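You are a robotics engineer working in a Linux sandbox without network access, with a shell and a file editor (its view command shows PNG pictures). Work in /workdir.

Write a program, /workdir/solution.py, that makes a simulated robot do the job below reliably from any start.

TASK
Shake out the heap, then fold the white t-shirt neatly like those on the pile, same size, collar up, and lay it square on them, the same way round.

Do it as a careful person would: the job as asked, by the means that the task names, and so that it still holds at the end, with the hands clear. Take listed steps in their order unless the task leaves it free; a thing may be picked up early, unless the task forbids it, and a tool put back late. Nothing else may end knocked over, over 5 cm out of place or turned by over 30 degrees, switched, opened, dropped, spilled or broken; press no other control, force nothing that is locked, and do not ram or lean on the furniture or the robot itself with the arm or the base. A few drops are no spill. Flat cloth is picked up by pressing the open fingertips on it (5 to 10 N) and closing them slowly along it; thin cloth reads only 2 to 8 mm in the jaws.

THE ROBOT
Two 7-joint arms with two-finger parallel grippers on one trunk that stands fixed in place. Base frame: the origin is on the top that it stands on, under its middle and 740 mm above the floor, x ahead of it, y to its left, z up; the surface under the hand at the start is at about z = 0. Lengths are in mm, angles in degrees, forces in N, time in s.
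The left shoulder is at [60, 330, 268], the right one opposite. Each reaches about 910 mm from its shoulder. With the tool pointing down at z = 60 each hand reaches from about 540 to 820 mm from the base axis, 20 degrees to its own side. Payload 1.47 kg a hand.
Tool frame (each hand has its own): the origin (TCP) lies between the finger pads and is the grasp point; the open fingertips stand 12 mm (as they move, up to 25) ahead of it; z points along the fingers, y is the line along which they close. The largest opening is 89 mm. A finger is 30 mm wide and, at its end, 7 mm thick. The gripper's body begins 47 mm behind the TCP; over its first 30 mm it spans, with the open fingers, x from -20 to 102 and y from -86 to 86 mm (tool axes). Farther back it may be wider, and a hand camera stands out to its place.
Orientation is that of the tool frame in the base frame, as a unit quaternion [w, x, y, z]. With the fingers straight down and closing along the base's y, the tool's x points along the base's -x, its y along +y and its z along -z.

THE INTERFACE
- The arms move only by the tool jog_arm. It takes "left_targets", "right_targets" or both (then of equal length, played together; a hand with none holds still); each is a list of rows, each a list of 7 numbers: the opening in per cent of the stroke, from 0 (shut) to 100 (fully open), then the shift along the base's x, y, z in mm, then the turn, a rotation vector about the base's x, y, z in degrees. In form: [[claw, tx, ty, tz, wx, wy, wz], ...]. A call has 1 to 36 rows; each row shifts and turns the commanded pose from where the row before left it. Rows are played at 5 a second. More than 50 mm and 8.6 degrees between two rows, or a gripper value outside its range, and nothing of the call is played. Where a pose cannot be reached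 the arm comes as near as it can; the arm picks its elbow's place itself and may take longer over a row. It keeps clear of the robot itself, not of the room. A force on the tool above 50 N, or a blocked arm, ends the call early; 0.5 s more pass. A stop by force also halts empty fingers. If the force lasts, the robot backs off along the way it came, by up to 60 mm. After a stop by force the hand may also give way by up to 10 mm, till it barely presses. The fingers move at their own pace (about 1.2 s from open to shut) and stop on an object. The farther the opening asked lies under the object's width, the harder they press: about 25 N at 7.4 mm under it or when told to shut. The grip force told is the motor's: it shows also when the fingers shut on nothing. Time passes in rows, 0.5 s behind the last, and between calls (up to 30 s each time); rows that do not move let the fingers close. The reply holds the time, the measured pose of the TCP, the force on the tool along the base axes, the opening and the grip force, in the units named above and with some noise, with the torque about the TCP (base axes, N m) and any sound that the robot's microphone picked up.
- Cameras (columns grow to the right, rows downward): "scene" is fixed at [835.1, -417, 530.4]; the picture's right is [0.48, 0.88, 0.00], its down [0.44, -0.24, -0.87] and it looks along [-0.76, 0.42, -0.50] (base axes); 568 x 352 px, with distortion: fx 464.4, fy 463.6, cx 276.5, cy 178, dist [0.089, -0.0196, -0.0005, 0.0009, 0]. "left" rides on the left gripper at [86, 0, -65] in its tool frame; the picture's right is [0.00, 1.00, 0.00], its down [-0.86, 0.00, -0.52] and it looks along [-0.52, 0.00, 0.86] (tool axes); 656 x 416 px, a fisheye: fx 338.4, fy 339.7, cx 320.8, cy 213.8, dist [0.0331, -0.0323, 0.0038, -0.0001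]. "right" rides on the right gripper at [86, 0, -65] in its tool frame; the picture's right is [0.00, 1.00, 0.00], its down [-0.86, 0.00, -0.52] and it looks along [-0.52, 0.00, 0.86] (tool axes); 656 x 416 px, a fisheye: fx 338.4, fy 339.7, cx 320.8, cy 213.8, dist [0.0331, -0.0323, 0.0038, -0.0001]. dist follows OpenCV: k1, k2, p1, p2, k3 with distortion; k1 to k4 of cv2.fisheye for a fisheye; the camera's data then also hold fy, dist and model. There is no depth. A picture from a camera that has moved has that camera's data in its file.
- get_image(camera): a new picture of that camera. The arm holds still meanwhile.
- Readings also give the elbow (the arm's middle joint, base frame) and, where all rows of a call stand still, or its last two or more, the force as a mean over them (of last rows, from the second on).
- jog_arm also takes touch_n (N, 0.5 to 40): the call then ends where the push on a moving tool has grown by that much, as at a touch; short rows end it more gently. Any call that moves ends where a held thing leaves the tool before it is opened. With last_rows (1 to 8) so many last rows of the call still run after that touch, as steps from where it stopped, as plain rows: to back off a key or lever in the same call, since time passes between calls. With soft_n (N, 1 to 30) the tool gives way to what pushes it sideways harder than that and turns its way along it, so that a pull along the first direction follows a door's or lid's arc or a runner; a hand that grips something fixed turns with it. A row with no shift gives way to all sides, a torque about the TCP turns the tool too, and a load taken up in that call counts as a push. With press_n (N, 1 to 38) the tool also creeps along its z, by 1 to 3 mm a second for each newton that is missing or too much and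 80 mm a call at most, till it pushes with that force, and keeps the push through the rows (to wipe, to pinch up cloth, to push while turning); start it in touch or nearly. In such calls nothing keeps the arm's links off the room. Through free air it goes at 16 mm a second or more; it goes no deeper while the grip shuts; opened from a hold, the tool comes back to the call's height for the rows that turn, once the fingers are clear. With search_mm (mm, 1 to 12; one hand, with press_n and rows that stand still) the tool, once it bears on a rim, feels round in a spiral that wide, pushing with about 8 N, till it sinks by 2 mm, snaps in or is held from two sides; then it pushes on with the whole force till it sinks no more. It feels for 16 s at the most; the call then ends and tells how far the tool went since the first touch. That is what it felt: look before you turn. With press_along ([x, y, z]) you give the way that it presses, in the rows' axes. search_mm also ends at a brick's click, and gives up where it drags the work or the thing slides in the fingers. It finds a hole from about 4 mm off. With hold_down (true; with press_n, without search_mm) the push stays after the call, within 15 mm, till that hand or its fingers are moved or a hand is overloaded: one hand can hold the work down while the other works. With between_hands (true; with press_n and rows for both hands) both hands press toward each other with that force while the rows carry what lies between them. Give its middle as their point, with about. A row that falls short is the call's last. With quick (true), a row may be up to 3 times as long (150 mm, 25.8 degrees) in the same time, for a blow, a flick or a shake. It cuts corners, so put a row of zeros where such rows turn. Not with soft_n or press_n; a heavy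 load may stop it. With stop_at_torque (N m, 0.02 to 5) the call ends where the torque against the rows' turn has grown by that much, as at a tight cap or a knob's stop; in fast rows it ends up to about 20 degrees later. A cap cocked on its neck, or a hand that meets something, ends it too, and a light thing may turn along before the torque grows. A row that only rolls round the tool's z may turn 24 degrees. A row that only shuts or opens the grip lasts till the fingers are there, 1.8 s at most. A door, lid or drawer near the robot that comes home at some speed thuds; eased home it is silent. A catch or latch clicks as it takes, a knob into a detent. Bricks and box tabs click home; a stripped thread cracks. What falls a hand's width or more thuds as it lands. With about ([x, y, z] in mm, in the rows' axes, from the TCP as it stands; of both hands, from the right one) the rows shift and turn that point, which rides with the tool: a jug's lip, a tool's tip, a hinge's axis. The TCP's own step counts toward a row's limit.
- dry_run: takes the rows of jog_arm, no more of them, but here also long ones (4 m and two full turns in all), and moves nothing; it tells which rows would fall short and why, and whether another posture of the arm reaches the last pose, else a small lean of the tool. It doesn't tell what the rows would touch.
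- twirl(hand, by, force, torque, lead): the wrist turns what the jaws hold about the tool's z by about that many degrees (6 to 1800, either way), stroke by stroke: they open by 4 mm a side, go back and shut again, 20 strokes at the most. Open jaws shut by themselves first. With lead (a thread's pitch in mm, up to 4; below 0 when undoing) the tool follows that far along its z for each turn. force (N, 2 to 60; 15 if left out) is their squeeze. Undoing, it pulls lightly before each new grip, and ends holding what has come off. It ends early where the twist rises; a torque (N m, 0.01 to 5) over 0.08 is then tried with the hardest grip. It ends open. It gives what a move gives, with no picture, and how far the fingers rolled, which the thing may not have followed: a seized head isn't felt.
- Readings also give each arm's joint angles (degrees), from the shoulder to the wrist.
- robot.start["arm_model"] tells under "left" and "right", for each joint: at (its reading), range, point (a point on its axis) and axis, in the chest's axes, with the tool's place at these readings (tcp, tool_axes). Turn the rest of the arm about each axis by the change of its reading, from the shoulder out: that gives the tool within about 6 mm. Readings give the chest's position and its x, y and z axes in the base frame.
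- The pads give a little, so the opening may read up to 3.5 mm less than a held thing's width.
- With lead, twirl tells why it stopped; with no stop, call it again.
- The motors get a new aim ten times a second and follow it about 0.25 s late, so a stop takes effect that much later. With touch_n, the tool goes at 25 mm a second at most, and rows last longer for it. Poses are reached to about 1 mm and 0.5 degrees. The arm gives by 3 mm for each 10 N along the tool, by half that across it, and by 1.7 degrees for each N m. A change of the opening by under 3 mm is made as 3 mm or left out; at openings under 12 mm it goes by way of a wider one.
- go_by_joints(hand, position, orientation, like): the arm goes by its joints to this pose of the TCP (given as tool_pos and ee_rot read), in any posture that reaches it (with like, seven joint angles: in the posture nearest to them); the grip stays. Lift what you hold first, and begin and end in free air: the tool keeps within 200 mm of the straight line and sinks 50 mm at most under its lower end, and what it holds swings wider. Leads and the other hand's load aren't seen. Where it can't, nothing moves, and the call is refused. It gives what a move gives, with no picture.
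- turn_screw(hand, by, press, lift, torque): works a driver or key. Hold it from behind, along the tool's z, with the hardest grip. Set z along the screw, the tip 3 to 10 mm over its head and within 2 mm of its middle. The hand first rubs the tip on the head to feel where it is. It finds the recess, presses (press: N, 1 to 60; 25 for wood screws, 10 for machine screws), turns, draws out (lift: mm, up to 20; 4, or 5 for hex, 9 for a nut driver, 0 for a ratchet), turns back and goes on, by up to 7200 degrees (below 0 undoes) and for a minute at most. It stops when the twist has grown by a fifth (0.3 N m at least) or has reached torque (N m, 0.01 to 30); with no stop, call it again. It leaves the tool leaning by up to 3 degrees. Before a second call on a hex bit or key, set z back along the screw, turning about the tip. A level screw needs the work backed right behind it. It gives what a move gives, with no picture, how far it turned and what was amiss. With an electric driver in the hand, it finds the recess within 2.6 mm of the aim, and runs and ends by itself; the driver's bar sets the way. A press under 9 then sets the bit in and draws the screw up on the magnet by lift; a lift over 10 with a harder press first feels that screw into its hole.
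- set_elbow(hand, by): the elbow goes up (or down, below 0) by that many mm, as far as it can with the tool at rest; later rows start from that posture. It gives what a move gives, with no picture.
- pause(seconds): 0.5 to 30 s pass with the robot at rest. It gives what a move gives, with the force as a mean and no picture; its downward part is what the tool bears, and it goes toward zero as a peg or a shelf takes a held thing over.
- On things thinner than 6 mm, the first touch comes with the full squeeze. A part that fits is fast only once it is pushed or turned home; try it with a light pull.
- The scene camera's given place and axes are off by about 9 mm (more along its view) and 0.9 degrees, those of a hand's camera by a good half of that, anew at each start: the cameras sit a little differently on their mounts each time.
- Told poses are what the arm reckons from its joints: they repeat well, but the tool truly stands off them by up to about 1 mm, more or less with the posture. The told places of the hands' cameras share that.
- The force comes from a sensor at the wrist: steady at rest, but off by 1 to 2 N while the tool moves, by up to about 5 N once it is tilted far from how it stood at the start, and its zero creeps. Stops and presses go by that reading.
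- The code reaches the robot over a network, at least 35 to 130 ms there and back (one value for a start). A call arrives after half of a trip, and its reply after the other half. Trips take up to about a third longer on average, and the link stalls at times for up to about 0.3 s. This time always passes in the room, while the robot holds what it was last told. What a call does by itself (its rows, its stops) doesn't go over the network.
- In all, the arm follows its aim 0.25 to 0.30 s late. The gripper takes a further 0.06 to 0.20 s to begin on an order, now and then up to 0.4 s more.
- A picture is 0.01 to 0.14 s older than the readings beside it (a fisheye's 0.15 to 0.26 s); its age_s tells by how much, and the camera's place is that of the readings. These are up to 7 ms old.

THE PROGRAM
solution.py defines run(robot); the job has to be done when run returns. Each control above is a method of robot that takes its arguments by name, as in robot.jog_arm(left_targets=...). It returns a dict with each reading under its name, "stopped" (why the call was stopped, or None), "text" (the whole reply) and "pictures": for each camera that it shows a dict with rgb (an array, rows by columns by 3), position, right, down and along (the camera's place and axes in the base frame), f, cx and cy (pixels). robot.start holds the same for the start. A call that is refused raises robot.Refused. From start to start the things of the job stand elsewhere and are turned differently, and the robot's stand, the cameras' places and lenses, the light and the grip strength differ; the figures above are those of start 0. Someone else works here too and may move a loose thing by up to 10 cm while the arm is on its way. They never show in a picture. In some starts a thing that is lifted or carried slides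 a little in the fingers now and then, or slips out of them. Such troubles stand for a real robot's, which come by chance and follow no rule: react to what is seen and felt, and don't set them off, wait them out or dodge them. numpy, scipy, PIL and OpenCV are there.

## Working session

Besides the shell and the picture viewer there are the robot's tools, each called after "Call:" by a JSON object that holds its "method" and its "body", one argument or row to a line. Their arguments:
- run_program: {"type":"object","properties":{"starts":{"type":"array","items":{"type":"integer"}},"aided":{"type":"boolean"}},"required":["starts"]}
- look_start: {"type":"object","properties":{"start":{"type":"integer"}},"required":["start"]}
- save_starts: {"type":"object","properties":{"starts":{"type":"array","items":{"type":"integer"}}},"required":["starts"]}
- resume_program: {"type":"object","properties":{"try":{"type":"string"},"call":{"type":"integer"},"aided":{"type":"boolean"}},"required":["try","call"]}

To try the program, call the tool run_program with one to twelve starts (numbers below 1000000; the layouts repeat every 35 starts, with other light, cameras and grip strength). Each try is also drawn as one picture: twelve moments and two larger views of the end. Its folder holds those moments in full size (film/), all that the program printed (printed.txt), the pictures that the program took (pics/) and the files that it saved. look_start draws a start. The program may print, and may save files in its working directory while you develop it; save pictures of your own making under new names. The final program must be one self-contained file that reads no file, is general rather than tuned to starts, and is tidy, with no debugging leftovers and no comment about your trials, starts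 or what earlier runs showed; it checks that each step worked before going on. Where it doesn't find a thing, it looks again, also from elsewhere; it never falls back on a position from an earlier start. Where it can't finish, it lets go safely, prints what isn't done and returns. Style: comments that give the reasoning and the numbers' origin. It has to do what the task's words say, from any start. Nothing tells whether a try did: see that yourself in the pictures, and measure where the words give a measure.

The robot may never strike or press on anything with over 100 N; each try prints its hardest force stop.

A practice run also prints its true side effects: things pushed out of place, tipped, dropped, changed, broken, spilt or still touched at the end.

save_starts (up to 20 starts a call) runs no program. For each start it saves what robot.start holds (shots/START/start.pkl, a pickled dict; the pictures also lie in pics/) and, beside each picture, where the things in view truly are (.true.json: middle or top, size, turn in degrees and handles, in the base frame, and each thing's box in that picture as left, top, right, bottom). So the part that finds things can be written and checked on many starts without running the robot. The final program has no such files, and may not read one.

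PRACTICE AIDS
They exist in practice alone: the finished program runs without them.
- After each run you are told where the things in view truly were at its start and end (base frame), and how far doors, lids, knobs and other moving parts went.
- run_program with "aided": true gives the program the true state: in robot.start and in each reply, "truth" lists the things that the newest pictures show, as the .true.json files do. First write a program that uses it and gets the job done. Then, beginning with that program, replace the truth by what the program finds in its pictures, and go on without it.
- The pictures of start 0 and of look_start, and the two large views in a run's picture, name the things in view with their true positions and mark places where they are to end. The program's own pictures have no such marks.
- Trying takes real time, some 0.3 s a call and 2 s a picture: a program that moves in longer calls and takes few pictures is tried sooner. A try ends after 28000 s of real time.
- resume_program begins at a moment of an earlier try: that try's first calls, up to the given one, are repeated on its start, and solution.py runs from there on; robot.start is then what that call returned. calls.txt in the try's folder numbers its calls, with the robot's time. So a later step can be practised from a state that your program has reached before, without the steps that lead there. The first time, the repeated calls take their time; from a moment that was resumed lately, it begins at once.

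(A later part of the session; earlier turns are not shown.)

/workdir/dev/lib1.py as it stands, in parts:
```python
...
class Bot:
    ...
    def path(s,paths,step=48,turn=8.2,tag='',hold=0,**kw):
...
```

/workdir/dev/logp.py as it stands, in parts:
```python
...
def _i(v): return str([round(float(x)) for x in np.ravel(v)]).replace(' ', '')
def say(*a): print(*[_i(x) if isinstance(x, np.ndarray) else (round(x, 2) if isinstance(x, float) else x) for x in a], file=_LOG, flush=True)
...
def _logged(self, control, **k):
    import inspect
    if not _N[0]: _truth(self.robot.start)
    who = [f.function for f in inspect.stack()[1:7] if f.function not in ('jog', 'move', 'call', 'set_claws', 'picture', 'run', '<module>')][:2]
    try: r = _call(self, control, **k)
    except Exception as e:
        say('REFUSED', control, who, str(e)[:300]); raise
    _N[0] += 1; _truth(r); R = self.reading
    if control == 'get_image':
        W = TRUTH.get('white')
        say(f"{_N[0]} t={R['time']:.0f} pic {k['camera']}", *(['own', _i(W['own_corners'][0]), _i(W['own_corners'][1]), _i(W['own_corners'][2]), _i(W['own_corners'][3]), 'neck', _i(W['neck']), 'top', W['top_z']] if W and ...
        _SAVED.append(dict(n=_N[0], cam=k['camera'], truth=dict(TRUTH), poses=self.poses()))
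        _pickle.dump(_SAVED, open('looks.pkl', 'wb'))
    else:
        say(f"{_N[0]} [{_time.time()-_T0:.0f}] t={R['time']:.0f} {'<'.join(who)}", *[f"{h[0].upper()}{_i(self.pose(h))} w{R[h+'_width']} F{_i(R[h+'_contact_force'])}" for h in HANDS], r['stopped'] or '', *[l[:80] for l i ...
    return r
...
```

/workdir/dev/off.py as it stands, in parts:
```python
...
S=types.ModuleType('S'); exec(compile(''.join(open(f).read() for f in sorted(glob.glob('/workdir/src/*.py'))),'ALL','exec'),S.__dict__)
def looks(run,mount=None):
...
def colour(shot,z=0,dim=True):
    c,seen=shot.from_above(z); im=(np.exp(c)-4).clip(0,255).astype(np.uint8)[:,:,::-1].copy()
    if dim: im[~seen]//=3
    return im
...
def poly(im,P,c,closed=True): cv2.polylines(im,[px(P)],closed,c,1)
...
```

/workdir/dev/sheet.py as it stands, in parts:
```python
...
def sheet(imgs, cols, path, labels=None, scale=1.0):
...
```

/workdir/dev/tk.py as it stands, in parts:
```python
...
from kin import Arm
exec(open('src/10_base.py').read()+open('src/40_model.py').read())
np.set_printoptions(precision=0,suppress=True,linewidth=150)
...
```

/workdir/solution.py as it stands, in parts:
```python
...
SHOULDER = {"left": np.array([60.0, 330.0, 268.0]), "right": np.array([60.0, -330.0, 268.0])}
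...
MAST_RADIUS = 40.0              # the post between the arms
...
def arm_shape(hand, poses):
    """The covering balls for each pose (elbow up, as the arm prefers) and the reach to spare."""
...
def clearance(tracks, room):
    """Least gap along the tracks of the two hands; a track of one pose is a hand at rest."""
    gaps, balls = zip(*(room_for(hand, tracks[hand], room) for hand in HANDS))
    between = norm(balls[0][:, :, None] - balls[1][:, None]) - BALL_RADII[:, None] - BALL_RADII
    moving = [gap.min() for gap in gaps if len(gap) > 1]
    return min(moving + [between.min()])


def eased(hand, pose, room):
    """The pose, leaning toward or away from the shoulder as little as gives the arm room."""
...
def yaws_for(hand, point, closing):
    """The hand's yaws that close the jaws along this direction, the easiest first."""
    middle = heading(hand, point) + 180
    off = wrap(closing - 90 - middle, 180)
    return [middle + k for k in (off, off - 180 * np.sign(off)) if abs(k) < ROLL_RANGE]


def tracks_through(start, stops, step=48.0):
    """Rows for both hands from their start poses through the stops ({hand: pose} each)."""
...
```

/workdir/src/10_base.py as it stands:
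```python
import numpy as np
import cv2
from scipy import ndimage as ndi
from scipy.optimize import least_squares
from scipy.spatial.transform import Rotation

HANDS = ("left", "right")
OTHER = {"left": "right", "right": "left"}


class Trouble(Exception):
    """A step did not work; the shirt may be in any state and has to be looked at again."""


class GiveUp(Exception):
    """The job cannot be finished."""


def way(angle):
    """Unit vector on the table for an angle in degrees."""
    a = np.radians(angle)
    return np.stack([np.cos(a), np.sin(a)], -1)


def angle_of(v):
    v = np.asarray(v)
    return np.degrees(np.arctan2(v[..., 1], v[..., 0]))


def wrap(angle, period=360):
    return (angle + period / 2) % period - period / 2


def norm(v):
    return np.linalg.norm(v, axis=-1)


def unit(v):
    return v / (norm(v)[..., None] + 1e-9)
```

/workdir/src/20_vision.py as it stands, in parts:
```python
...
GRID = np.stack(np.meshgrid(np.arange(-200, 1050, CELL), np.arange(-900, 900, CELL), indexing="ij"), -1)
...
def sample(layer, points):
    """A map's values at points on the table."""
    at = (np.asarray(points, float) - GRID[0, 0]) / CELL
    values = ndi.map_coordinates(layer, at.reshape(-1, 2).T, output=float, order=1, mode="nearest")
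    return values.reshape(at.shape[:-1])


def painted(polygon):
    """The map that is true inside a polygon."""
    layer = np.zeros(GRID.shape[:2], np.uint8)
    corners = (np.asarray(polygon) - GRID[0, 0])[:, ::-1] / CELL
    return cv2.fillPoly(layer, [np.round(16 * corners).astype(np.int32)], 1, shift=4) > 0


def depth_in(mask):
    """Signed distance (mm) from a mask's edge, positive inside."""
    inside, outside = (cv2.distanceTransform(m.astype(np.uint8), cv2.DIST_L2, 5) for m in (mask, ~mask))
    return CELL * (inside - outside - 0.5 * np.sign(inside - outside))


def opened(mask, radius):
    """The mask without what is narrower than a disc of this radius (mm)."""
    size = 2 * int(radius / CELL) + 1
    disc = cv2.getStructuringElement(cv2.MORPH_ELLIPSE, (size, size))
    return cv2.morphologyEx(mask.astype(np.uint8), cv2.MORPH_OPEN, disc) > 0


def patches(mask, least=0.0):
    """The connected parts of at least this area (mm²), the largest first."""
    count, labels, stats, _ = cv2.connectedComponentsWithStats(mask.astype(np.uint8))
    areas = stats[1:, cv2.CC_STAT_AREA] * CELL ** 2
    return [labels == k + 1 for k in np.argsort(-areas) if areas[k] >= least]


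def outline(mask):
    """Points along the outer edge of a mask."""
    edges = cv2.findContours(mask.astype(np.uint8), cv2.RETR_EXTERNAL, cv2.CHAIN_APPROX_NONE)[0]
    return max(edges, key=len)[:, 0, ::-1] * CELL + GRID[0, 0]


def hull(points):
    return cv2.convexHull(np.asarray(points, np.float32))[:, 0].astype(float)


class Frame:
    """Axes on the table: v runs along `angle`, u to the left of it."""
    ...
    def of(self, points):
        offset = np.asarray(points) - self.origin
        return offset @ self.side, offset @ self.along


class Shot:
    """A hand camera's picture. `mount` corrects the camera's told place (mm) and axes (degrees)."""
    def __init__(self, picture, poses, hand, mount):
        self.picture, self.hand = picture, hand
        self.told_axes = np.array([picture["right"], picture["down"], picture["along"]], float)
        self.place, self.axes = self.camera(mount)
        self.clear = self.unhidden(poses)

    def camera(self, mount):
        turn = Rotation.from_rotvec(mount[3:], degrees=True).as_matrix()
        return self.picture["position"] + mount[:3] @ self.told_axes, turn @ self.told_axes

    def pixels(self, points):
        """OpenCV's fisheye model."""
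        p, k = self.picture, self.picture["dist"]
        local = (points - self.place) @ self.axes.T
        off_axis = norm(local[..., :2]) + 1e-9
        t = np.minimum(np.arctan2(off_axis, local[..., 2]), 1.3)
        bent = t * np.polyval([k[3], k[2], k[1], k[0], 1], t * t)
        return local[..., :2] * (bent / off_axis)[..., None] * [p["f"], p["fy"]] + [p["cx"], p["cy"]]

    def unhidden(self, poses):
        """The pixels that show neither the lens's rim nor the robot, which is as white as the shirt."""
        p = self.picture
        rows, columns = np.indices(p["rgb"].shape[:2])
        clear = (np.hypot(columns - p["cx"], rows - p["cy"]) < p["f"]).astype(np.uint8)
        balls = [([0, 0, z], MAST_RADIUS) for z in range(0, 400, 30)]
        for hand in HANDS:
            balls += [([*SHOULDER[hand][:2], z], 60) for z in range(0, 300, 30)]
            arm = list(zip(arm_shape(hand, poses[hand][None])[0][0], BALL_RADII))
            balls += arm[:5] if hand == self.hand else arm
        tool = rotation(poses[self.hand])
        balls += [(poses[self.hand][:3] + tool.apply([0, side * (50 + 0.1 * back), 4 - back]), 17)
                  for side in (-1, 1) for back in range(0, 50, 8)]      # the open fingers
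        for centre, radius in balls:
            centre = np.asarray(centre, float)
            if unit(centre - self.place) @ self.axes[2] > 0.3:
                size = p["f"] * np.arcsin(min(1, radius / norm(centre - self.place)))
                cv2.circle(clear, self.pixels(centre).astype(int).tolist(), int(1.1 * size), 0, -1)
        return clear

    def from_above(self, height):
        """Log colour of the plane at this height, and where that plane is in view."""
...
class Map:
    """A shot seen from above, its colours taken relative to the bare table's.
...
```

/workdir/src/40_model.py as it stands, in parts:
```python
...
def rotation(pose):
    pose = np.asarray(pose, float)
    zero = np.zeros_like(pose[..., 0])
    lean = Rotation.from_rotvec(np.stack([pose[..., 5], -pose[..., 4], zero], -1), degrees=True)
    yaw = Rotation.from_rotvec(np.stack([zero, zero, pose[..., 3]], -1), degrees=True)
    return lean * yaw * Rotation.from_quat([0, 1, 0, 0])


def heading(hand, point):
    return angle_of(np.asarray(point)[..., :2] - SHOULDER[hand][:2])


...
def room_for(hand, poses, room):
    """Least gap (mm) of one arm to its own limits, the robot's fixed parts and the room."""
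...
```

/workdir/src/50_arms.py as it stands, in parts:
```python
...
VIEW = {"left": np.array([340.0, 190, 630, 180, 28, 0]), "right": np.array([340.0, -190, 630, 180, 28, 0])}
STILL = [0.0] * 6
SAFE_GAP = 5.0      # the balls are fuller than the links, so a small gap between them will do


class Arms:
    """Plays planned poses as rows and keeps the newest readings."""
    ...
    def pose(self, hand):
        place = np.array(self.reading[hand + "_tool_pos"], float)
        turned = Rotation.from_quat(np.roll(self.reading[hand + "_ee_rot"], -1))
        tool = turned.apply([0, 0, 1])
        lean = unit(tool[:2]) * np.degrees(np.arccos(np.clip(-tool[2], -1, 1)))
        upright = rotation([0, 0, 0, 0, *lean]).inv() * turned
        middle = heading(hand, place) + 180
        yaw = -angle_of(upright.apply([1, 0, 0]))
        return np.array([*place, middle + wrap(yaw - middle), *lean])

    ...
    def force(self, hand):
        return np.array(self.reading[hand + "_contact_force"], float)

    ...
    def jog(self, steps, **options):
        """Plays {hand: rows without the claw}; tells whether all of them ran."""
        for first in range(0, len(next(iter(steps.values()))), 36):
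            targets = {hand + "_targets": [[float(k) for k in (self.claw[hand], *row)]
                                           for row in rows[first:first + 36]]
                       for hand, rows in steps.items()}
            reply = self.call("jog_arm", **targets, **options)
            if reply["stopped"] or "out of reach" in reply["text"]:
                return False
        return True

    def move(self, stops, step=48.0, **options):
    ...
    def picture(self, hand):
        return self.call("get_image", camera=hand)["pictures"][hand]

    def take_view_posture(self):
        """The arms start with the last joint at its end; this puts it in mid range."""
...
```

```bash
cd /workdir && cat > src/30_room.py <<'E'


# ---------------------------------------------------------------- the table and what stands on it
PILE_TOP = 40.0     # two folded shirts; the cameras' fit and a touch before laying refine it


def table_outline(shots):
    """The table is the even, colourless ground; wall and floor are both warmer in tint."""
    found = np.zeros_like(MIDDLE)
    for shot in shots:
        table = MIDDLE
        for _ in range(2):      # the second pass takes the table's colour from all of it
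            view = Map(shot, 0, table)
            even = np.abs(cv2.GaussianBlur(view.warmth, (0, 0), 2)) < 0.085
            parts = patches(opened(view.seen & even & (np.abs(view.light) < 0.3), 14))
            if not parts:
                raise Trouble("the table is not to be seen")
            table = max(parts, key=lambda part: (part & MIDDLE).sum())
        found |= table
    return cv2.approxPolyDP(hull(GRID[found]).astype(np.float32), 8, True)[:, 0].astype(float)


class Pile:
    """The top shirt of the pile: its frame lies at its middle, with v toward the collar."""

    def __init__(self, frame, width, length, dots):
        self.frame, self.width, self.length, self.dots = frame, width, length, dots

    def corners(self, margin=0.0):
        return self.frame.at(np.array([-1, 1, 1, -1]) * (self.width / 2 + margin),
                             np.array([-1, -1, 1, 1]) * (self.length / 2 + margin))


def print_dots(view, area):
    """Middles of the blue print's dots, the largest first."""
    dots = []
    for dot in patches(view.blue & area, 30):
        weight = np.maximum(-view.warmth - 0.15, 0) * ndi.binary_dilation(dot, iterations=2)
        dots.append(np.tensordot(weight, GRID, 2) / weight.sum())
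    return np.array(dots)


def find_pile(view, table):
    """An evenly grey rectangle with a blue print; the print lies toward the folded end."""
    inked = ndi.binary_dilation(view.blue, iterations=3)
    for dot in patches(view.blue & table, 200):
        if dot.sum() * CELL ** 2 > 2500:        # that is the basket
            continue
        around = (norm(GRID - GRID[dot].mean(0)) < 60) & view.seen & ~inked
        if around.sum() < 1000:
            continue
        low, level, high = np.percentile(view.light[around], [20, 50, 80])
        if level < 0.12 or high - low > 0.15:   # bare table, or the folds of the heap
            continue
        cloth = view.seen & (view.light > level / 2) & (view.light < level + 0.2)
        cloth = ndi.binary_closing(cloth | (inked & (norm(GRID - GRID[dot].mean(0)) < 70)), iterations=3)
        for top in patches(opened(ndi.binary_fill_holes(cloth), 14), 30000):
            _, sides, turn = cv2.minAreaRect(outline(top).astype(np.float32))
            if not (top & dot).any() or top.sum() * CELL ** 2 < 0.85 * sides[0] * sides[1]:
                continue
            middle, dots = GRID[top].mean(0), print_dots(view, depth_in(top) > 15)
            to_collar = angle_of(middle - dots.mean(0))
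            frame, width, length = squared(top, Frame(middle, to_collar + wrap(turn - to_collar, 90)))
            if max(width, length) < 330:
                return Pile(frame, width, length, dots)
    return None


def extent(mask, frame, stations, across=True):
    """Where the mask begins and ends, along u at these v (or along v at these u)."""
    run = np.arange(-600, 600.0)
    grid = (run[None], np.asarray(stations, float)[:, None])
    inside = sample(mask, frame.at(*(grid if across else grid[::-1]))) > 0.5
    met = np.where(inside.any(1), 0, np.nan)
    return met + run[inside.argmax(1)], met + run[::-1][inside[:, ::-1].argmax(1)]


def squared(mask, frame, reach=70):
    """Centres a frame on a roughly rectangular mask and turns it to its long sides."""
    stations = np.arange(-reach, reach + 1, 5.0)
    for _ in range(2):
        middle = np.mean(extent(mask, frame, stations), 0)
        met = np.isfinite(middle)
        slope, shift = np.polyfit(stations[met], middle[met], 1)
        start, end = (np.nanmedian(k) for k in extent(mask, frame, stations, across=False))
        frame = Frame(frame.at(shift, (start + end) / 2), frame.angle + np.degrees(np.arctan(slope)))
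    left, right = extent(mask, frame, stations)
    return frame, np.nanmedian(right - left), end - start


def camera_mounts(sightings):
    """Fits each hand camera's true place to its sightings of the print's dots: [(shot, pile)].

    The told places are off by some 5 mm and 0.5 degrees, which is 8 mm on the table; the
    dots must come out at the same points from wherever they are seen."""
    start = np.column_stack([sightings[0][1], np.full(len(sightings[0][1]), PILE_TOP)])
    rays = []
    for shot, dots in sightings:
        shifted = dots - dots.mean(0) + start[:, :2].mean(0)
        matched = dots[norm(start[:, None, :2] - shifted).argmin(1)]
        rays.append(unit((np.column_stack([matched, start[:, 2]]) - shot.place) @ shot.axes.T))
    usual = np.tile([3.0, 3.0, 3.0, 0.3, 0.3, 0.3], 2)

    def misfit(values):
        mounts = dict(zip(HANDS, values[:12].reshape(2, 6)))
        points = start + np.column_stack([values[13:].reshape(-1, 2), np.full(len(start), values[12])])
        errors = [values[:12] / usual, values[12:13] / 10]
        for (shot, _), ray in zip(sightings, rays):
            place, axes = shot.camera(mounts[shot.hand])
            errors.append((unit((points - place) @ axes.T) - ray).ravel() / 0.002)  # 0.7 pixels
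        return np.concatenate(errors)

    fit = least_squares(misfit, np.zeros(13 + 2 * len(start)))
    return fit, start
E
python3 - <<'E'
import sys,time; sys.path.insert(0,'dev')
from off import *
np.set_printoptions(precision=1,suppress=True,linewidth=200)
ims=[]; A=[];B=[]
for r in sorted(glob.glob('runs/010_start*')):
    L=looks(r); t=time.time(); T=S.table_outline([l['shot'] for l in L[:2]]); tm=S.painted(T); t1=time.time()-t
    g=L[0]['truth']['grey']; F=S.Frame(g['centre'][:2],g['yaw']+90)
    im=colour(L[0]['shot'],40); poly(im,T,(0,255,0)); sg=[]; o=[]
    for l in L:
        P=S.find_pile(S.Map(l['shot'],40,tm),tm)
        if P is None: o.append('None'); continue
        if l is L[0]: poly(im,P.corners(),(0,0,255)); dot(im,P.frame.at(0,100),(0,0,255))
        o.append(f"{np.array(F.of(P.frame.origin)).round()}{S.wrap(P.frame.angle-F.angle):.0f} {P.width:.0f}x{P.length:.0f} {len(P.dots)}")
        if len(P.dots)==4: sg.append((l['shot'],P.dots))
    print(r[-7:],f'{t1:.1f}',*o,sep='|')
    fit,st=S.camera_mounts(sg); p=st[:,:2]+fit.x[13:].reshape(-1,2)
    print('    ',fit.x[:13],'rms',np.sqrt(np.mean(fit.fun[13:]**2)).round(2),np.array(F.of(p.mean(0))))
    ims.append(im)
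sheet(ims,3,'out/a.png',scale=0.5)
E
```

```text
_start0|0.5|[-5. -0.]-2 201x223 4|[ -9. -12.]-0 200x224 4|None|None|None|[-19.  -2.]-5 194x221 4|None|[ -7. -10.]-2 200x222 4
     [ 0.6 -0.1 -0.7 -0.  -0.2 -0.   3.7  4.6  0.8  0.5 -0.4 -0.2 -0.6] rms 0.14 [  3.8 -42.5]
_start1|0.4|[-18.  -4.]-2 197x220 4|[-1. -4.]-1 197x221 4|None|None|None|[-3. -3.]-1 195x219 4|None|None
     [ 2.2  0.2 -1.7  0.  -0.4 -0.1  0.  -0.6 -0.1  0.   0.   0.  -8.9] rms 0.11 [  6.5 -46.7]
start10|0.4|[-4. -3.]-1 199x220 4|[-14. -10.]-0 199x222 4|None|None|None|[-15.   0.]-1 196x220 4|None|None
     [ 0.7  0.3 -0.5  0.  -0.1 -0.   5.2  0.5 -1.1  0.2 -0.6 -0.1  1.6] rms 0.14 [  0.9 -42.8]
_start2|0.4|[8. 8.]-2 204x225 4|[ -4. -12.]-0 199x220 4|None|None|None|[-9. -7.]-1 196x218 4|None|[ -7. -14.]2 195x215 4
     [-1.6 -3.6  1.2 -0.4  0.3  0.4  2.7  1.  -3.3  0.2 -0.2 -0.1 -7.8] rms 0.16 [  9.2 -49.7]
start22|0.4|[-0. -2.]-1 203x223 4|[-10.   3.]1 199x220 4|None|None|None|[-4.  6.]-0 199x219 4|[-26.   0.]-2 153x219 4|None
     [ 0.7 -3.7 -1.6  0.6  0.1  0.3  1.7 -2.2 -1.2 -0.1 -0.4  0.1 -1. ] rms 0.4 [  3.6 -42.4]
start27|0.4|[-5.  6.]0 201x222 4|[ 3. 11.]-0 201x224 4|[-7.  8.]-0 201x222 4|None|None|None|[24.  4.]3 146x214 4|None
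     [-0.3  3.3  1.8 -0.2  0.2  0.1  0.2  2.4 -0.   0.3 -0.   0.3 -1.8] rms 0.17 [  1.7 -43. ]
start28|0.4|[ -3. -12.]1 203x228 4|[-3. 12.]0 199x223 4|[ 4. -8.]0 207x224 4|None|None|None|[ 28. -16.]4 141x222 4|None
     [ 3.4 -1.8  3.  -0.  -0.5 -0.1 -1.2  2.6 -1.3  0.3  0.3  0.3  4.8] rms 0.1 [ -2.2 -44. ]
start30|0.4|[-12.   3.]0 194x218 4|[-1.  3.]-2 203x227 4|[-9. -2.]-1 194x218 4|None|None|None|None|None
     [-1.3 -1.3 -0.5 -0.1  0.2 -0.   0.2  0.8  0.4  0.1 -0.1  0.1  5.2] rms 0.16 [ -2.7 -39.2]
start33|0.4|[-17.   0.]-3 198x220 4|[-10.   9.]-1 199x220 4|None|None|None|None|None|[-14.   7.]-2 196x215 4
     [ 0.5  1.1 -0.2  0.1 -0.1 -0.2 -0.5 -1.1 -0.6 -0.   0.1  0.1 -9.2] rms 0.14 [ -0.7 -36.4]
_start4|0.4|[ -7. -12.]-3 200x221 3|[ 1. -4.]-0 202x224 4|None|None|None|None|None|[ 3. -6.]-2 202x222 4
     [ 0.   0.   0.   0.   0.   0.  -0.   0.  -0.1 -0.2 -0.  -0.   0.8] rms 0.16 [  5.3 -49.5]
_start5|0.5|[-7. -8.]0 201x223 3|[3. 0.]-1 202x223 4|None|None|None|None|None|[ 2. -1.]-2 200x221 4
     [ 0.   0.   0.   0.   0.   0.  -0.  -0.  -0.5 -0.   0.   0.  -4.8] rms 0.13 [ 10.4 -43.4]
_start6|0.4|[ 0. -2.]1 203x226 4|[-6. 13.]0 200x222 4|[2. 5.]0 203x225 4|None|None|None|None|None
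     [ 1.8 -0.2  0.6 -0.1 -0.2 -0.  -0.6  0.4 -0.7  0.1  0.2  0.  -6.2] rms 0.11 [  5.4 -45. ]
```

View /workdir/out/a.png

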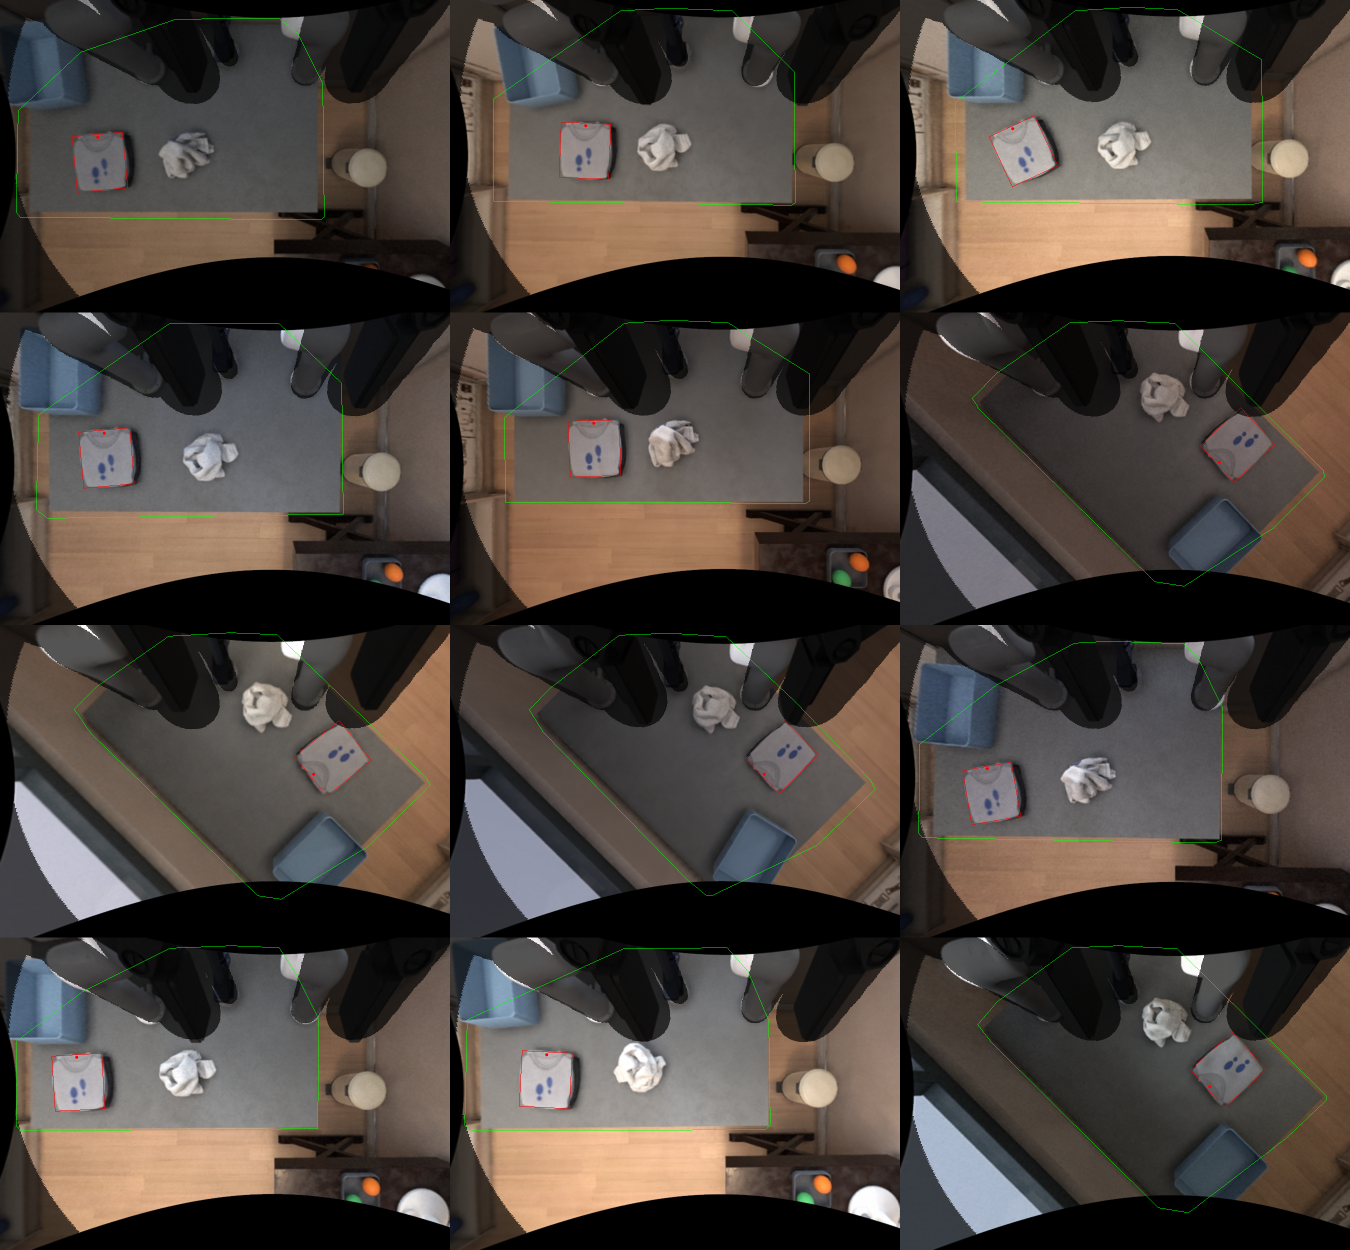

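```bash
cd /workdir && cat > dev/design.py <<'E'
import sys,time,itertools; sys.path.insert(0,'dev')
from off import *
from scipy.spatial.transform import Rotation as R
np.set_printoptions(precision=1,suppress=True,linewidth=200)
AX=np.array([[0,1,0],[-0.857,0,-0.515],[-0.515,0,0.857]])
def cam(pose,m):
    T=S.rotation(pose).as_matrix(); ax=AX@T.T; pl=pose[:3]+T@[86,0,-65]
    return pl+m[:3]@ax, R.from_rotvec(m[3:],degrees=True).as_matrix()@ax
def rays(pose,m,P):
    pl,ax=cam(pose,m); return S.unit((P-pl)@ax.T)
def inview(pose,P):
    r=rays(pose,np.zeros(6),P); t=np.arccos(r[:,2]); u=S.unit(r[:,:2])*t[:,None]*339
    return (abs(u[:,0])<290).all() and (u[:,1]>-180).all() and ((u[:,1]<30)|((abs(u[:,0])<90)&(u[:,1]<150))).all()
def J(pose,P):
    f=lambda x: rays(pose,x[:6],P+np.column_stack([x[7:].reshape(-1,2),np.full(4,x[6])])).ravel()
    return np.array([(f(e*1e-3)-f(e*0))/1e-3 for e in np.eye(15)]).T/0.0012
def err(I,view,W):
    def g(m):
        r=rays(view,np.zeros(6),W); pl,ax=cam(view,m); d=r@ax; return (pl+d*(-pl[2]/d[:,2])[:,None])[:,:2].ravel()
    G=np.array([(g(e*1e-3)-g(e*0))/1e-3 for e in np.eye(6)]).T; C=np.linalg.inv(I)[:6,:6]
    return np.sqrt(np.trace(G@C@G.T)/len(W))
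class Rm:
    def gap(s,f,h): return np.full(h.shape,999.)
for hand,c,v0,view in (('right',[440,-450],S.VIEW['right'],np.array([330,-30,630,200,28,0.])),('left',[300,465],S.VIEW['left'],np.array([330,0,630,160,28,0.]))):
    c=np.array(c,float); P=np.array([[*(c+d),40] for d in ([-25,15],[5,-20],[20,15],[40,-20])])
    W=np.array([[x,y,0] for x in (180,550) for y in (-150,250)],float)
    I=np.diag([1/25]*3+[4]*3+[.01]+[1e-6]*8); print('prior',err(I,view,W))
    j=J(v0,P); I=I+j.T@j; print(err(I,view,W))
    hd=S.heading(hand,c); inward=S.way(hd+(90 if hand=='right' else -90)); C=[]
    for dy,z,off,out,lean in itertools.product((-90,-45,0,45,90),(140,250,400),(0,120,240,360),(0,120),(0,25)):
        p=c+off*inward+out*S.way(hd); pose=np.array([*p,z,S.heading(hand,p)+180+dy,*(lean*S.way(hd))])
        if S.room_for(hand,pose[None],Rm())[0][0]>10 and inview(pose,P): j=J(pose,P); C.append(((dy,z,off,out,lean),j.T@j))
    print(len(C))
    sel=[]
    for k in range(4): 
        sel.append(min(C,key=lambda c:err(I+sum(s[1] for s in sel)+c[1],view,W)))
        for it in range(2):
            for i in range(len(sel)):
                rest=I+sum(s[1] for n,s in enumerate(sel) if n!=i); sel[i]=min(C,key=lambda c:err(rest+c[1],view,W))
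        print([s[0] for s in sel],err(I+sum(s[1] for s in sel),view,W))
    D=dict(C)
    for st in ([(-90,140,0,0,0),(90,140,0,0,0)],[(-90,140,0,0,0),(90,140,0,0,0),(0,250,240,0,0)],[(-90,140,0,0,0),(90,140,0,0,0),(0,400,0,0,25),(0,250,240,0,0)]):
        if all(s in D for s in st): print(st,err(I+sum(D[s] for s in st),view,W))
E
python3 dev/design.py
```

```text
prior 12.339148436386669
12.337738824216038
85
[(90, 400, 240, 0, 0)] 4.942899096258029
[(45, 400, 120, 0, 0), (90, 400, 240, 0, 25)] 2.745427190983818
[(45, 250, 120, 0, 0), (90, 400, 240, 0, 25), (0, 140, 0, 0, 25)] 1.00705403056826
[(90, 140, 120, 0, 0), (90, 400, 360, 120, 25), (-90, 400, 0, 120, 0), (90, 140, 0, 0, 25)] 0.6088824252933077
[(-90, 140, 0, 0, 0), (90, 140, 0, 0, 0)] 4.748676795155077
prior 12.388001719953584
12.386447164687384
57
[(-90, 400, 240, 0, 0)] 4.504474240147791
[(-90, 140, 0, 0, 0), (45, 400, 240, 0, 0)] 2.6081007349936893
[(-90, 140, 120, 0, 0), (45, 140, 0, 0, 0), (-90, 400, 240, 120, 25)] 0.9303725148589598
[(-90, 140, 120, 0, 0), (45, 140, 120, 0, 0), (-90, 400, 360, 0, 25), (90, 250, 0, 120, 25)] 0.6221633811691214
[(-90, 140, 0, 0, 0), (90, 140, 0, 0, 0)] 4.10852809516766
```

```bash
cd /workdir && python3 - <<'E'
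import re
s=open('src/30_room.py').read()
a=s.index('def print_dots'); b=s.index('def find_pile')
s=s[:a]+'''def print_dots(shot, near):
    """Middles of the dots of the pile's print, which is expected about `near`."""
    colour, seen = shot.from_above(PILE_TOP)
    area = norm(GRID - near) < 85
    if seen[area].mean() < 0.6:
        return np.zeros((0, 2))
    blueness = colour[..., 2] - colour[..., 0]
    blueness -= np.median(blueness[area & seen])
    dots = []
    for dot in patches((blueness > 0.22) & area & seen, 30):
        wider = ndi.binary_dilation(dot, iterations=2)
        if (area & seen)[wider].all():          # a dot that is cut off has no true middle
            weight = np.maximum(blueness - 0.1, 0) * wider
            dots.append(np.tensordot(weight, GRID, 2) / weight.sum())
    return np.reshape(dots, (-1, 2))


'''+s[b:]
s=s.replace('''            middle, dots = GRID[top].mean(0), print_dots(view, depth_in(top) > 15)
            to_collar = angle_of(middle - dots.mean(0))''','''            middle, ink = GRID[top].mean(0), GRID[top & view.blue].mean(0)
            to_collar = angle_of(middle - ink)''').replace('return Pile(frame, width, length, dots)','return Pile(frame, width, length, ink)')
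s=s.replace('''    def __init__(self, frame, width, length, dots):
        self.frame, self.width, self.length, self.dots = frame, width, length, dots''','''    def __init__(self, frame, width, length, ink):
        self.frame, self.width, self.length, self.ink = frame, width, length, ink''')
a=s.index('def camera_mounts')
s=s[:a]+'''def camera_mount(sightings):
    """Fits a hand camera's true place to its sightings of the print's dots, [(shot, dots)].

    The told place is off by some 5 mm and 0.5 degrees, which makes 12 mm on the table. With
    the true one, the dots come out at the same points from wherever they are seen. Gives None
    if they don't, as when the pile was moved meanwhile."""
    first = sightings[0][1]
    start = np.column_stack([first, np.full(len(first), PILE_TOP)])
    rays = []
    for shot, dots in sightings:
        shifted = dots - dots.mean(0) + first.mean(0)
        matched = dots[norm(first[:, None] - shifted).argmin(1)]
        rays.append(unit((np.column_stack([matched, start[:, 2]]) - shot.place) @ shot.axes.T))

    def misfit(values):
        mount, rise, shifts = values[:6], values[6], values[7:].reshape(-1, 2)
        points = start + np.column_stack([shifts, np.full(len(start), rise)])
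        errors = [mount / [5, 5, 5, 0.5, 0.5, 0.5], [rise / 10]]
        for (shot, _), ray in zip(sightings, rays):
            place, axes = shot.camera(mount)
            errors.append((unit((points - place) @ axes.T) - ray).ravel() / 0.002)  # 0.7 pixels
        return np.concatenate(errors)

    fit = least_squares(misfit, np.zeros(7 + first.size))
    FITS.append(fit)
    return fit.x[:6] if np.abs(fit.fun).max() < 4 else None


FITS = []


class Room:
    """The table, the walls at its edges, the basket and the pile."""

    def __init__(self, shots):
        corners = table_outline(shots)
        self.table = painted(corners)
        self.on_table = depth_in(self.table)
        views = [Map(shot, 0, self.table) for shot in shots]
        self.walls = [wall for a, b in zip(corners, np.roll(corners, -1, 0))
                      for wall in self.wall_at(a, b, corners.mean(0), views)]
        # The basket's rim is displaced outward in these maps, so its patch covers all of it.
        basket = np.zeros_like(self.table)
        for view in views:
            for patch in patches(opened(view.blue & (self.on_table > -40), 10), 5000):
                basket |= painted(hull(GRID[patch]))
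        self.off_basket = -depth_in(basket) if basket.any() else np.full(basket.shape, 999.0)
        self.pile = self.free = None

    @staticmethod
    def wall_at(a, b, middle, views):
        """A long edge of the table counts as a wall unless the wooden floor shows beyond it."""
        outward = way(angle_of(b - a) + 90)
        outward *= np.sign((a - middle) @ outward)
        if norm(b - a) < 250 or max(SHOULDER[hand][:2] @ outward for hand in HANDS) > a @ outward - 150:
            return []           # beside the robot the outline follows what its arms hide
        beyond = np.linspace(a, b, 40)[:, None] + np.arange(20, 90, 10)[:, None] * outward
        seen = sum(sample(view.seen, beyond).sum() for view in views)
        floor = sum(sample(view.seen & (view.warmth > 0.42), beyond).sum() for view in views)
        return [(outward, a @ outward)] if floor < 0.25 * seen else []

    def set_pile(self, pile):
        """Notes the pile, and from it the depth (mm) of the free table at each point."""
        self.pile = pile
        self.off_pile = -depth_in(painted(pile.corners(8)))
        feet = [norm(GRID - SHOULDER[hand][:2]) - 65 for hand in HANDS] + [norm(GRID) - MAST_RADIUS]
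        self.off_things = np.minimum.reduce(feet + [self.off_basket, self.off_pile])
        self.free = np.minimum(self.on_table, self.off_things)

    def gap(self, flat, height):
        """Distance of points from the walls (less 15 mm for sills) and the basket (100 mm high)."""
        basket = np.hypot(np.maximum(sample(self.off_basket, flat), 0), np.maximum(height - 100, 0))
        return np.minimum.reduce([basket] + [offset - 15 - flat @ outward for outward, offset in self.walls])
'''
open('src/30_room.py','w').write(s)
s=open('src/10_base.py').read()
s=s.replace('import numpy as np\nimport cv2','from itertools import permutations, product\n\nimport cv2\nimport numpy as np')
open('src/10_base.py','w').write(s)
s=open('src/20_vision.py').read()
s=s.replace("balls += [([*SHOULDER[hand][:2], z], 60) for z in range(0, 300, 30)]","balls += [([*SHOULDER[hand][:2], z], 64 + z / 10) for z in range(0, 300, 30)]")
open('src/20_vision.py','w').write(s)
E
cat > src/45_plans.py <<'E'


# ---------------------------------------------------------------- planning
FINGER = 25.0       # the shut fingertips stand this far under the TCP
PINCH_HEIGHT = 42.0  # of the TCP before it feels down to flat cloth
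HOVER = 130.0       # of the TCP while an empty hand passes over cloth
SAFE_GAP = 5.0      # the balls are fuller than the links, so a small gap between them will do


def rests(hand, room):
    """High poses out of the other arm's way, from straight ahead round to the hand's own side."""
    side = np.sign(SHOULDER[hand][1])
    poses = np.array([[*(SHOULDER[hand][:2] + 290 * way(side * a)), 560, 180 + side * a, *(22 * way(side * a))]
                      for a in (0, -15, 25, -30, 55)])
    return poses[room_for(hand, poses, room)[0] > SAFE_GAP]


def raised(hand, pose, room):
    return eased(hand, [*pose[:2], HOVER, *pose[3:]], room) if pose[2] < HOVER else pose


def route(start, goal, room):
    """Stops that take the empty hands to their goals, together if they can, else in turn."""
    def leg(begin, end, order):
        steps = {}
        for hand in HANDS:
            up, over = raised(hand, begin[hand], room), raised(hand, end[hand], room)
            far = np.abs(end[hand] - begin[hand]).max() > 3
            steps[hand] = [up, eased(hand, (up + over) / 2, room), over, end[hand]] if far else []
        if order:
            return [{hand: pose} for hand in order for pose in steps[hand]]
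        return [{hand: steps[hand][k] for hand in HANDS if steps[hand]} for k in range(4)]

    orders = (None, HANDS, HANDS[::-1])
    ways = [[(start, goal, order)] for order in orders]
    for via in product(*(rests(hand, room) for hand in HANDS)):
        via = dict(zip(HANDS, via))
        ways += [[(start, via, None), (via, goal, order)] for order in orders]
    best, best_gap = None, -np.inf
    for legs in ways:
        stops = [stop for part in legs for stop in leg(*part) if stop]
        gap = clearance(tracks_through(start, stops), room) if stops else np.inf
        if gap > best_gap:
            best, best_gap = stops, gap
        if gap > 0:
            break
    return best, best_gap


def with_idle_hand(start, stops, room):
    """The gap along the stops, and the start with a resting place for a hand that has none."""
    best = (-np.inf, start)
    idle = [hand for hand in HANDS if hand not in start]
    for rest in product(*(rests(hand, room) for hand in idle)):
        both = {**start, **dict(zip(idle, rest))}
        gap = clearance(tracks_through(both, stops), room)
        if gap > best[0]:
            best = (gap, both)
        if gap > 25:
            break
    return best


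def grasps(spots, room, hands=HANDS):
    """All ways to set upright hands on the spots, [(point, direction of closing)], easiest first."""
    found = []
    for chosen in permutations(hands, len(spots)):
        for yaws in product(*(yaws_for(hand, *spot) for hand, spot in zip(chosen, spots))):
            grasp = {hand: np.array([*spot[0], PINCH_HEIGHT, yaw, 0, 0])
                     for hand, spot, yaw in zip(chosen, spots, yaws)}
            hover = {hand: raised(hand, pose, room) for hand, pose in grasp.items()}
            gap = with_idle_hand(hover, [grasp], room)[0]
            if gap > SAFE_GAP:
                found.append((min(gap, 40) - 0.1 * roll_of(grasp), grasp))
    return [grasp for _, grasp in sorted(found, key=lambda item: -item[0])]


def roll_of(poses):
    return max(abs(pose[3] - 180 - heading(hand, pose)) for hand, pose in poses.items())


def stops_for(grasp, paths, room):
    """Stops from one path per grasping hand; a path's yaws count from that of its grasp."""
    return [{hand: eased(hand, np.add(pose, [0, 0, 0, grasp[hand][3], 0, 0]), room)
             for hand, pose in zip(grasp, poses)} for poses in zip(*paths)]


def best_plan(spots, paths, room, hands=HANDS):
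    """The grasp of the spots from which the paths run with most room: (start poses, stops) or None."""
    best, best_score = None, -np.inf
    for grasp in grasps(spots, room, hands):
        stops = stops_for(grasp, paths, room)
        gap, start = with_idle_hand(grasp, stops, room)
        forced_lean = max(norm(stop[hand][4:] - path[k][4:])
                          for hand, path in zip(grasp, paths) for k, stop in enumerate(stops))
        score = min(gap, 20) - forced_lean
        if gap > SAFE_GAP and score > best_score:
            best, best_score = (start, stops), score
    return best
E
python3 - <<'E'
s=open('/workdir/src/50_arms.py').read()
s=s.replace('SAFE_GAP = 5.0      # the balls are fuller than the links, so a small gap between them will do\n','')
open('/workdir/src/50_arms.py','w').write(s)
E
cat > src/70_job.py <<'E'


# ---------------------------------------------------------------- the job
class Job:
    def __init__(self, robot):
        self.arms = Arms(robot)
        self.room = self.eye = self.view_poses = None
        self.mount = {hand: np.zeros(6) for hand in HANDS}

    def shot(self, hand):
        return Shot(self.arms.picture(hand), self.arms.poses(), hand, self.mount[hand])

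    def travel(self, goal, claw=None):
        """Takes the empty hands to the goal; a hand without one stays."""
        start = self.arms.poses()
        stops, gap = route(start, {**start, **goal}, self.room)
        if gap < -15:
            raise Trouble("no clear way for the arms")
        self.arms.claw.update(claw or {})
        if stops and not self.arms.move(stops):
            raise Trouble("an arm was stopped on its way")

    def survey(self):
        self.arms.take_view_posture()
        shots = [self.shot(hand) for hand in HANDS]
        self.room = Room(shots)
        piles = [find_pile(Map(shot, PILE_TOP, self.room.table), self.room.table) for shot in shots]
        found = [pile for pile in piles if pile]
        if not found:
            raise Trouble("the pile is not to be seen")
        self.room.set_pile(found[0])
        # The hand nearer to the pile will carry the shirt there, and its camera does the looking.
        self.eye = min(HANDS, key=lambda hand: norm(found[0].frame.origin - SHOULDER[hand][:2]))
        first = shots[HANDS.index(self.eye)]
        self.calibrate(first, (piles[HANDS.index(self.eye)] or found[0]).ink)
        self.view_poses = self.view_from([300, 0])
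        self.travel(self.view_poses)
        shot = self.shot(self.eye)
        self.room = Room([shot, first.remounted(self.mount[self.eye])])
        self.room.set_pile(find_pile(Map(shot, PILE_TOP, self.room.table), self.room.table) or found[0])

    def view_from(self, point):
        """Poses that hold the eye's camera high over a point and the other arm out of its view."""
        pose = eased(self.eye, [*point, 630, 180, 25, 0], self.room)
        return with_idle_hand({self.eye: pose}, [{self.eye: pose}], self.room)[1]

    def calibrate(self, first, ink):
        hand, side = self.eye, -np.sign(SHOULDER[self.eye][1])
        out = heading(hand, ink)
        sightings = [(first, print_dots(first, ink))]
        # Views near and far, with the hand turned both ways and the print in different parts
        # of the picture: (turn, height, shift toward the middle, shift outward, lean).
        for turn, height, inward, outward, lean in ((90, 400, 240, 0, 25), (90, 150, 120, 0, 0),
                                                    (-45, 150, 0, 0, 0), (-90, 380, 0, 80, 0)):
            point = ink + inward * way(out + 90 * side) + outward * way(out)
            yaw = heading(hand, point) + 180 + side * turn
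            pose = eased(hand, [*point, height, yaw, *(lean * way(out))], self.room)
            gap, poses = with_idle_hand({hand: pose}, [{hand: pose}], self.room)
            if gap > SAFE_GAP:
                self.travel(poses)
                shot = self.shot(hand)
                sightings.append((shot, print_dots(shot, ink)))
        count = max(len(dots) for _, dots in sightings)
        sightings = [(shot, dots) for shot, dots in sightings if len(dots) == count]
        mount = camera_mount(sightings)
        say('calib', len(sightings), count, np.round(FITS[-1].x[:7], 1).tolist(), float(np.abs(FITS[-1].fun).max()))
        if mount is not None:
            self.mount[hand] = mount
E
python3 - <<'E'
s=open('/workdir/src/20_vision.py').read()
s=s.replace('''        self.picture, self.hand = picture, hand
''','''        self.picture, self.poses, self.hand = picture, poses, hand
''').replace('''    def pixels(self, points):''','''    def remounted(self, mount):
        return Shot(self.picture, self.poses, self.hand, mount)

    def pixels(self, points):''')
open('/workdir/src/20_vision.py','w').write(s)
s=open('/workdir/dev/logp.py').read()
s+='''
_shot = Job.shot
def _shot2(self, hand):
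    s = _shot(self, hand); _SAVED[-1]['mount'] = self.mount[hand].copy(); _pickle.dump(_SAVED, open('looks.pkl', 'wb')); return s
Job.shot = _shot2
'''
s=s.replace("w{R[h+'_width']} F{_i(R[h+'_contact_force'])}\"","w{R[h+'_width']} F{_i(R[h+'_contact_force'])} e{norm(arm_shape(h,self.pose(h)[None])[0][0,2]-R[h+'_elbow']):.0f}\"")
open('/workdir/dev/logp.py','w').write(s)
E
cat > dev/e11.py <<'E'
def run(robot):
    j=Job(robot); j.survey()
    g=TRUTH['grey']; F=Frame(g['centre'][:2],g['yaw']+90); P=j.room.pile
    say('pile',np.array(F.of(P.frame.origin)),wrap(P.frame.angle-F.angle),P.width,P.length,'ink',np.array(F.of(P.ink)),'walls',[(round(float(angle_of(o))),round(float(d))) for o,d in j.room.walls])
    _pickle.dump((j.eye,j.mount),open('mount.pkl','wb'))
E
cat > dev/mk.sh <<'E'
#!/bin/sh
cd /workdir; cat src/*.py dev/logp.py "$@" > solution.py; python3 -m py_compile solution.py
E
chmod +x dev/mk.sh; dev/mk.sh dev/e11.py
cat > dev/fake.py <<'E'
# offline stand-in for the robot: moves exactly, returns saved pictures
from off import *
class Fake:
    class Refused(Exception): pass
    def __init__(s,run):
        s.L=looks(run); s.start={}; s.t=0; s.k=0
        for h in S.HANDS: s.set(h,S.VIEW[h])
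        s.start=dict(s.r)
    r={}
    def set(s,h,p): s.r[h+'_tool_pos']=list(p[:3]); s.r[h+'_ee_rot']=np.roll(S.rotation(p).as_quat(),1); s.r[h+'_contact_force']=[0,0,0]; s.r[h+'_width']=5
    def rep(s): return dict(s.r,stopped=None,text='',time=s.t)
    def go_by_joints(s,hand,**k): s.set(hand,S.VIEW[hand]); return s.rep()
    def get_image(s,camera):
        l=[l for l in s.L if l['cam']==camera][0]; return dict(s.rep(),pictures={camera:l['shot'].picture})
    def jog_arm(s,**k):
        for h in S.HANDS:
            for row in k.get(h+'_targets',[]):
                q=3 if k.get('quick') else 1
                assert np.linalg.norm(row[1:4])<=50*q and np.linalg.norm(row[4:])<=8.6*q,row
                s.r[h+'_tool_pos']=np.add(s.r[h+'_tool_pos'],row[1:4]); s.r[h+'_ee_rot']=np.roll((S.Rotation.from_rotvec(row[4:],degrees=True)*S.Rotation.from_quat(np.roll(s.r[h+'_ee_rot'],-1))).as_quat(),1)
        s.t+=0.5+0.2*max(len(v) for n,v in k.items() if n.endswith('targets'))
        return s.rep()
S.say=lambda *a:print(*a)
E
python3 - <<'E'
import sys,time; sys.path.insert(0,'dev')
from fake import *
for s in (0,4,6):
    r=Fake(f'runs/010_start{s}'); j=S.Job(r); t=time.time(); j.survey(); print(s,r.t,time.time()-t,j.eye,j.room.walls,{h:p.round() for h,p in j.view_poses.items()})
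E
```

```text
calib 5 4 [-0.0, -0.0, -0.0, -0.0, 0.0, 0.0, 0.0] 0.0005259816115293914
0 16.9 2.384755849838257 right [(array([-1., -0.]), np.float64(122.0))] {'right': array([300.,   0., 630., 180.,  28.,   4.]), 'left': array([226., 568., 560., 235.,  13.,  18.])}
calib 4 4 [0.0, -0.0, -0.0, -0.0, -0.0, -0.0, 0.0] 0.00047753939742128937
4 17.3 2.2941927909851074 right [] {'right': array([300.,   0., 630., 180.,  28.,   4.]), 'left': array([226., 568., 560., 235.,  13.,  18.])}
calib 1 4 [0.0, 0.0, 0.0, 0.0, 0.0, 0.0, 0.0] 0.0
6 2.1 1.8791770935058594 left [(array([ 0.7104187 , -0.70377927]), np.float64(532.1102472517592)), (array([0.87284408, 0.48799919]), np.float64(841.2629952020276))] {'left': array([300.,   0., 630., 180.,  28.,  -4.])}
```

```bash
cd /workdir && python3 - <<'E'
s=open('src/30_room.py').read()
s=s.replace('offset - 15 - flat @ outward','offset - flat @ outward').replace('from the walls (less 15 mm for sills) and','from the walls and')
open('src/30_room.py','w').write(s)
s=open('src/45_plans.py').read()
a=s.index('def rests'); b=s.index('def raised')
s=s[:a]+'''def rests(hand, room):
    """High poses out of the other arm's way, on several headings from the shoulder."""
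    side = np.sign(SHOULDER[hand][1])
    poses = np.array([[*(SHOULDER[hand][:2] + 255 * way(side * a)), 560, 180 + side * a, *(20 * way(side * a))]
                      for a in (-10, 10, 35, -25, -40, 65)])
    return poses[room_for(hand, poses, room)[0] > SAFE_GAP]


'''+s[b:]
open('src/45_plans.py','w').write(s)
E
python3 - <<'E'
import sys,time; sys.path.insert(0,'dev')
from fake import *
for s in (0,4,6,27,28,30):
    r=Fake(f'runs/010_start{s}'); j=S.Job(r); t=time.time(); j.survey(); print(s,r.t,time.time()-t,j.eye,[(S.angle_of(o).round(),d.round()) for o,d in j.room.walls],{h:p.round() for h,p in j.view_poses.items()},[len(S.rests(h,j.room)) for h in S.HANDS])
E
```

```text
calib 5 4 [-0.0, -0.0, -0.0, -0.0, 0.0, 0.0, 0.0] 0.0005259816115293914
0 16.9 2.3382065296173096 right [(np.float64(-180.0), np.float64(122.0))] {'right': array([300.,   0., 630., 180.,  28.,   4.]), 'left': array([168., 561., 560., 245.,   8.,  18.])} [1, 1]
calib 4 4 [0.0, -0.0, -0.0, -0.0, -0.0, -0.0, 0.0] 0.00047753939742128937
4 17.3 2.14274525642395 right [] {'right': array([300.,   0., 630., 180.,  28.,   4.]), 'left': array([168., 561., 560., 245.,   8.,  18.])} [1, 1]
calib 1 4 [0.0, 0.0, 0.0, 0.0, 0.0, 0.0, 0.0] 0.0
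6 2.1 1.7597696781158447 left [(np.float64(-45.0), np.float64(532.0)), (np.float64(29.0), np.float64(841.0))] {'left': array([300.,   0., 630., 180.,  28.,  -4.])} [1, 0]
calib 1 4 [0.0, 0.0, 0.0, 0.0, 0.0, 0.0, 0.0] 0.0
27 2.1 1.847651481628418 left [(np.float64(-44.0), np.float64(542.0)), (np.float64(25.0), np.float64(853.0))] {'left': array([300.,   0., 630., 180.,  28.,  -4.])} [1, 0]
calib 1 4 [0.0, 0.0, 0.0, 0.0, 0.0, 0.0, 0.0] 0.0
28 2.1 1.8986976146697998 left [(np.float64(-44.0), np.float64(533.0)), (np.float64(23.0), np.float64(852.0))] {'left': array([300.,   0., 630., 180.,  28.,  -4.])} [1, 0]
calib 1 4 [0.0, 0.0, 0.0, 0.0, 0.0, 0.0, 0.0] 0.0
30 2.1 1.928117036819458 left [(np.float64(-45.0), np.float64(518.0))] {'left': array([300.,   0., 630., 180.,  28.,  -4.])} [1, 0]
```

```bash
cd /workdir && python3 - <<'E'
import sys,time; sys.path.insert(0,'dev')
from fake import *
np.set_printoptions(precision=0,suppress=True,linewidth=200)
r=Fake(f'runs/010_start6'); j=S.Job(r); j.survey()
for rr,z,lean in ((255,560,20),(300,450,0),(260,450,0),(220,450,-10),(220,350,-10),(330,560,15),(300,520,5),(200,300,-25)):
    P=np.array([[*(S.SHOULDER['right'][:2]+rr*S.way(a)),z,180+a,*(lean*S.way(a))] for a in (-60,-30,-15,0,15,30,45,60)])
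    g,b=S.room_for('right',P,j.room); print(rr,z,lean,g,'elbow',b[3,2],'wrist',b[3,6])
E
```

```text
calib 1 4 [0.0, 0.0, 0.0, 0.0, 0.0, 0.0, 0.0] 0.0
255 560 20 [-73. -74. -43. -41. -36. -20.   4.  36.] elbow [ -94. -330.  523.] wrist [ 159. -330.  766.]
300 450 0 [-145. -146. -107.  -46.   21.   31.   46.   65.] elbow [ -35. -330.  550.] wrist [ 284. -330.  697.]
260 450 0 [-106. -107.  -73.  -17.  -11.    2.   22.   49.] elbow [ -68. -330.  537.] wrist [ 244. -330.  697.]
220 450 -10 [-78. -79. -47.  -8.  -4.   8.  27.  52.] elbow [ -61. -330.  540.] wrist [ 248. -330.  706.]
220 350 -10 [-78. -79. -47. -40. -35. -20.   5.  36.] elbow [ -93. -330.  523.] wrist [ 248. -330.  606.]
330 560 15 [-153. -154. -115.  -52.   24.   45.   58.   74.] elbow [ -18. -330.  555.] wrist [ 253. -330.  779.]
300 520 5 [-139. -140. -102.  -41.   32.   42.   55.   72.] elbow [ -22. -330.  554.] wrist [ 263. -330.  759.]
200 300 -25 [-86. -87. -57.  -9.   2.  13.  31.  55.] elbow [ -55. -330.  542.] wrist [ 296. -330.  556.]
```

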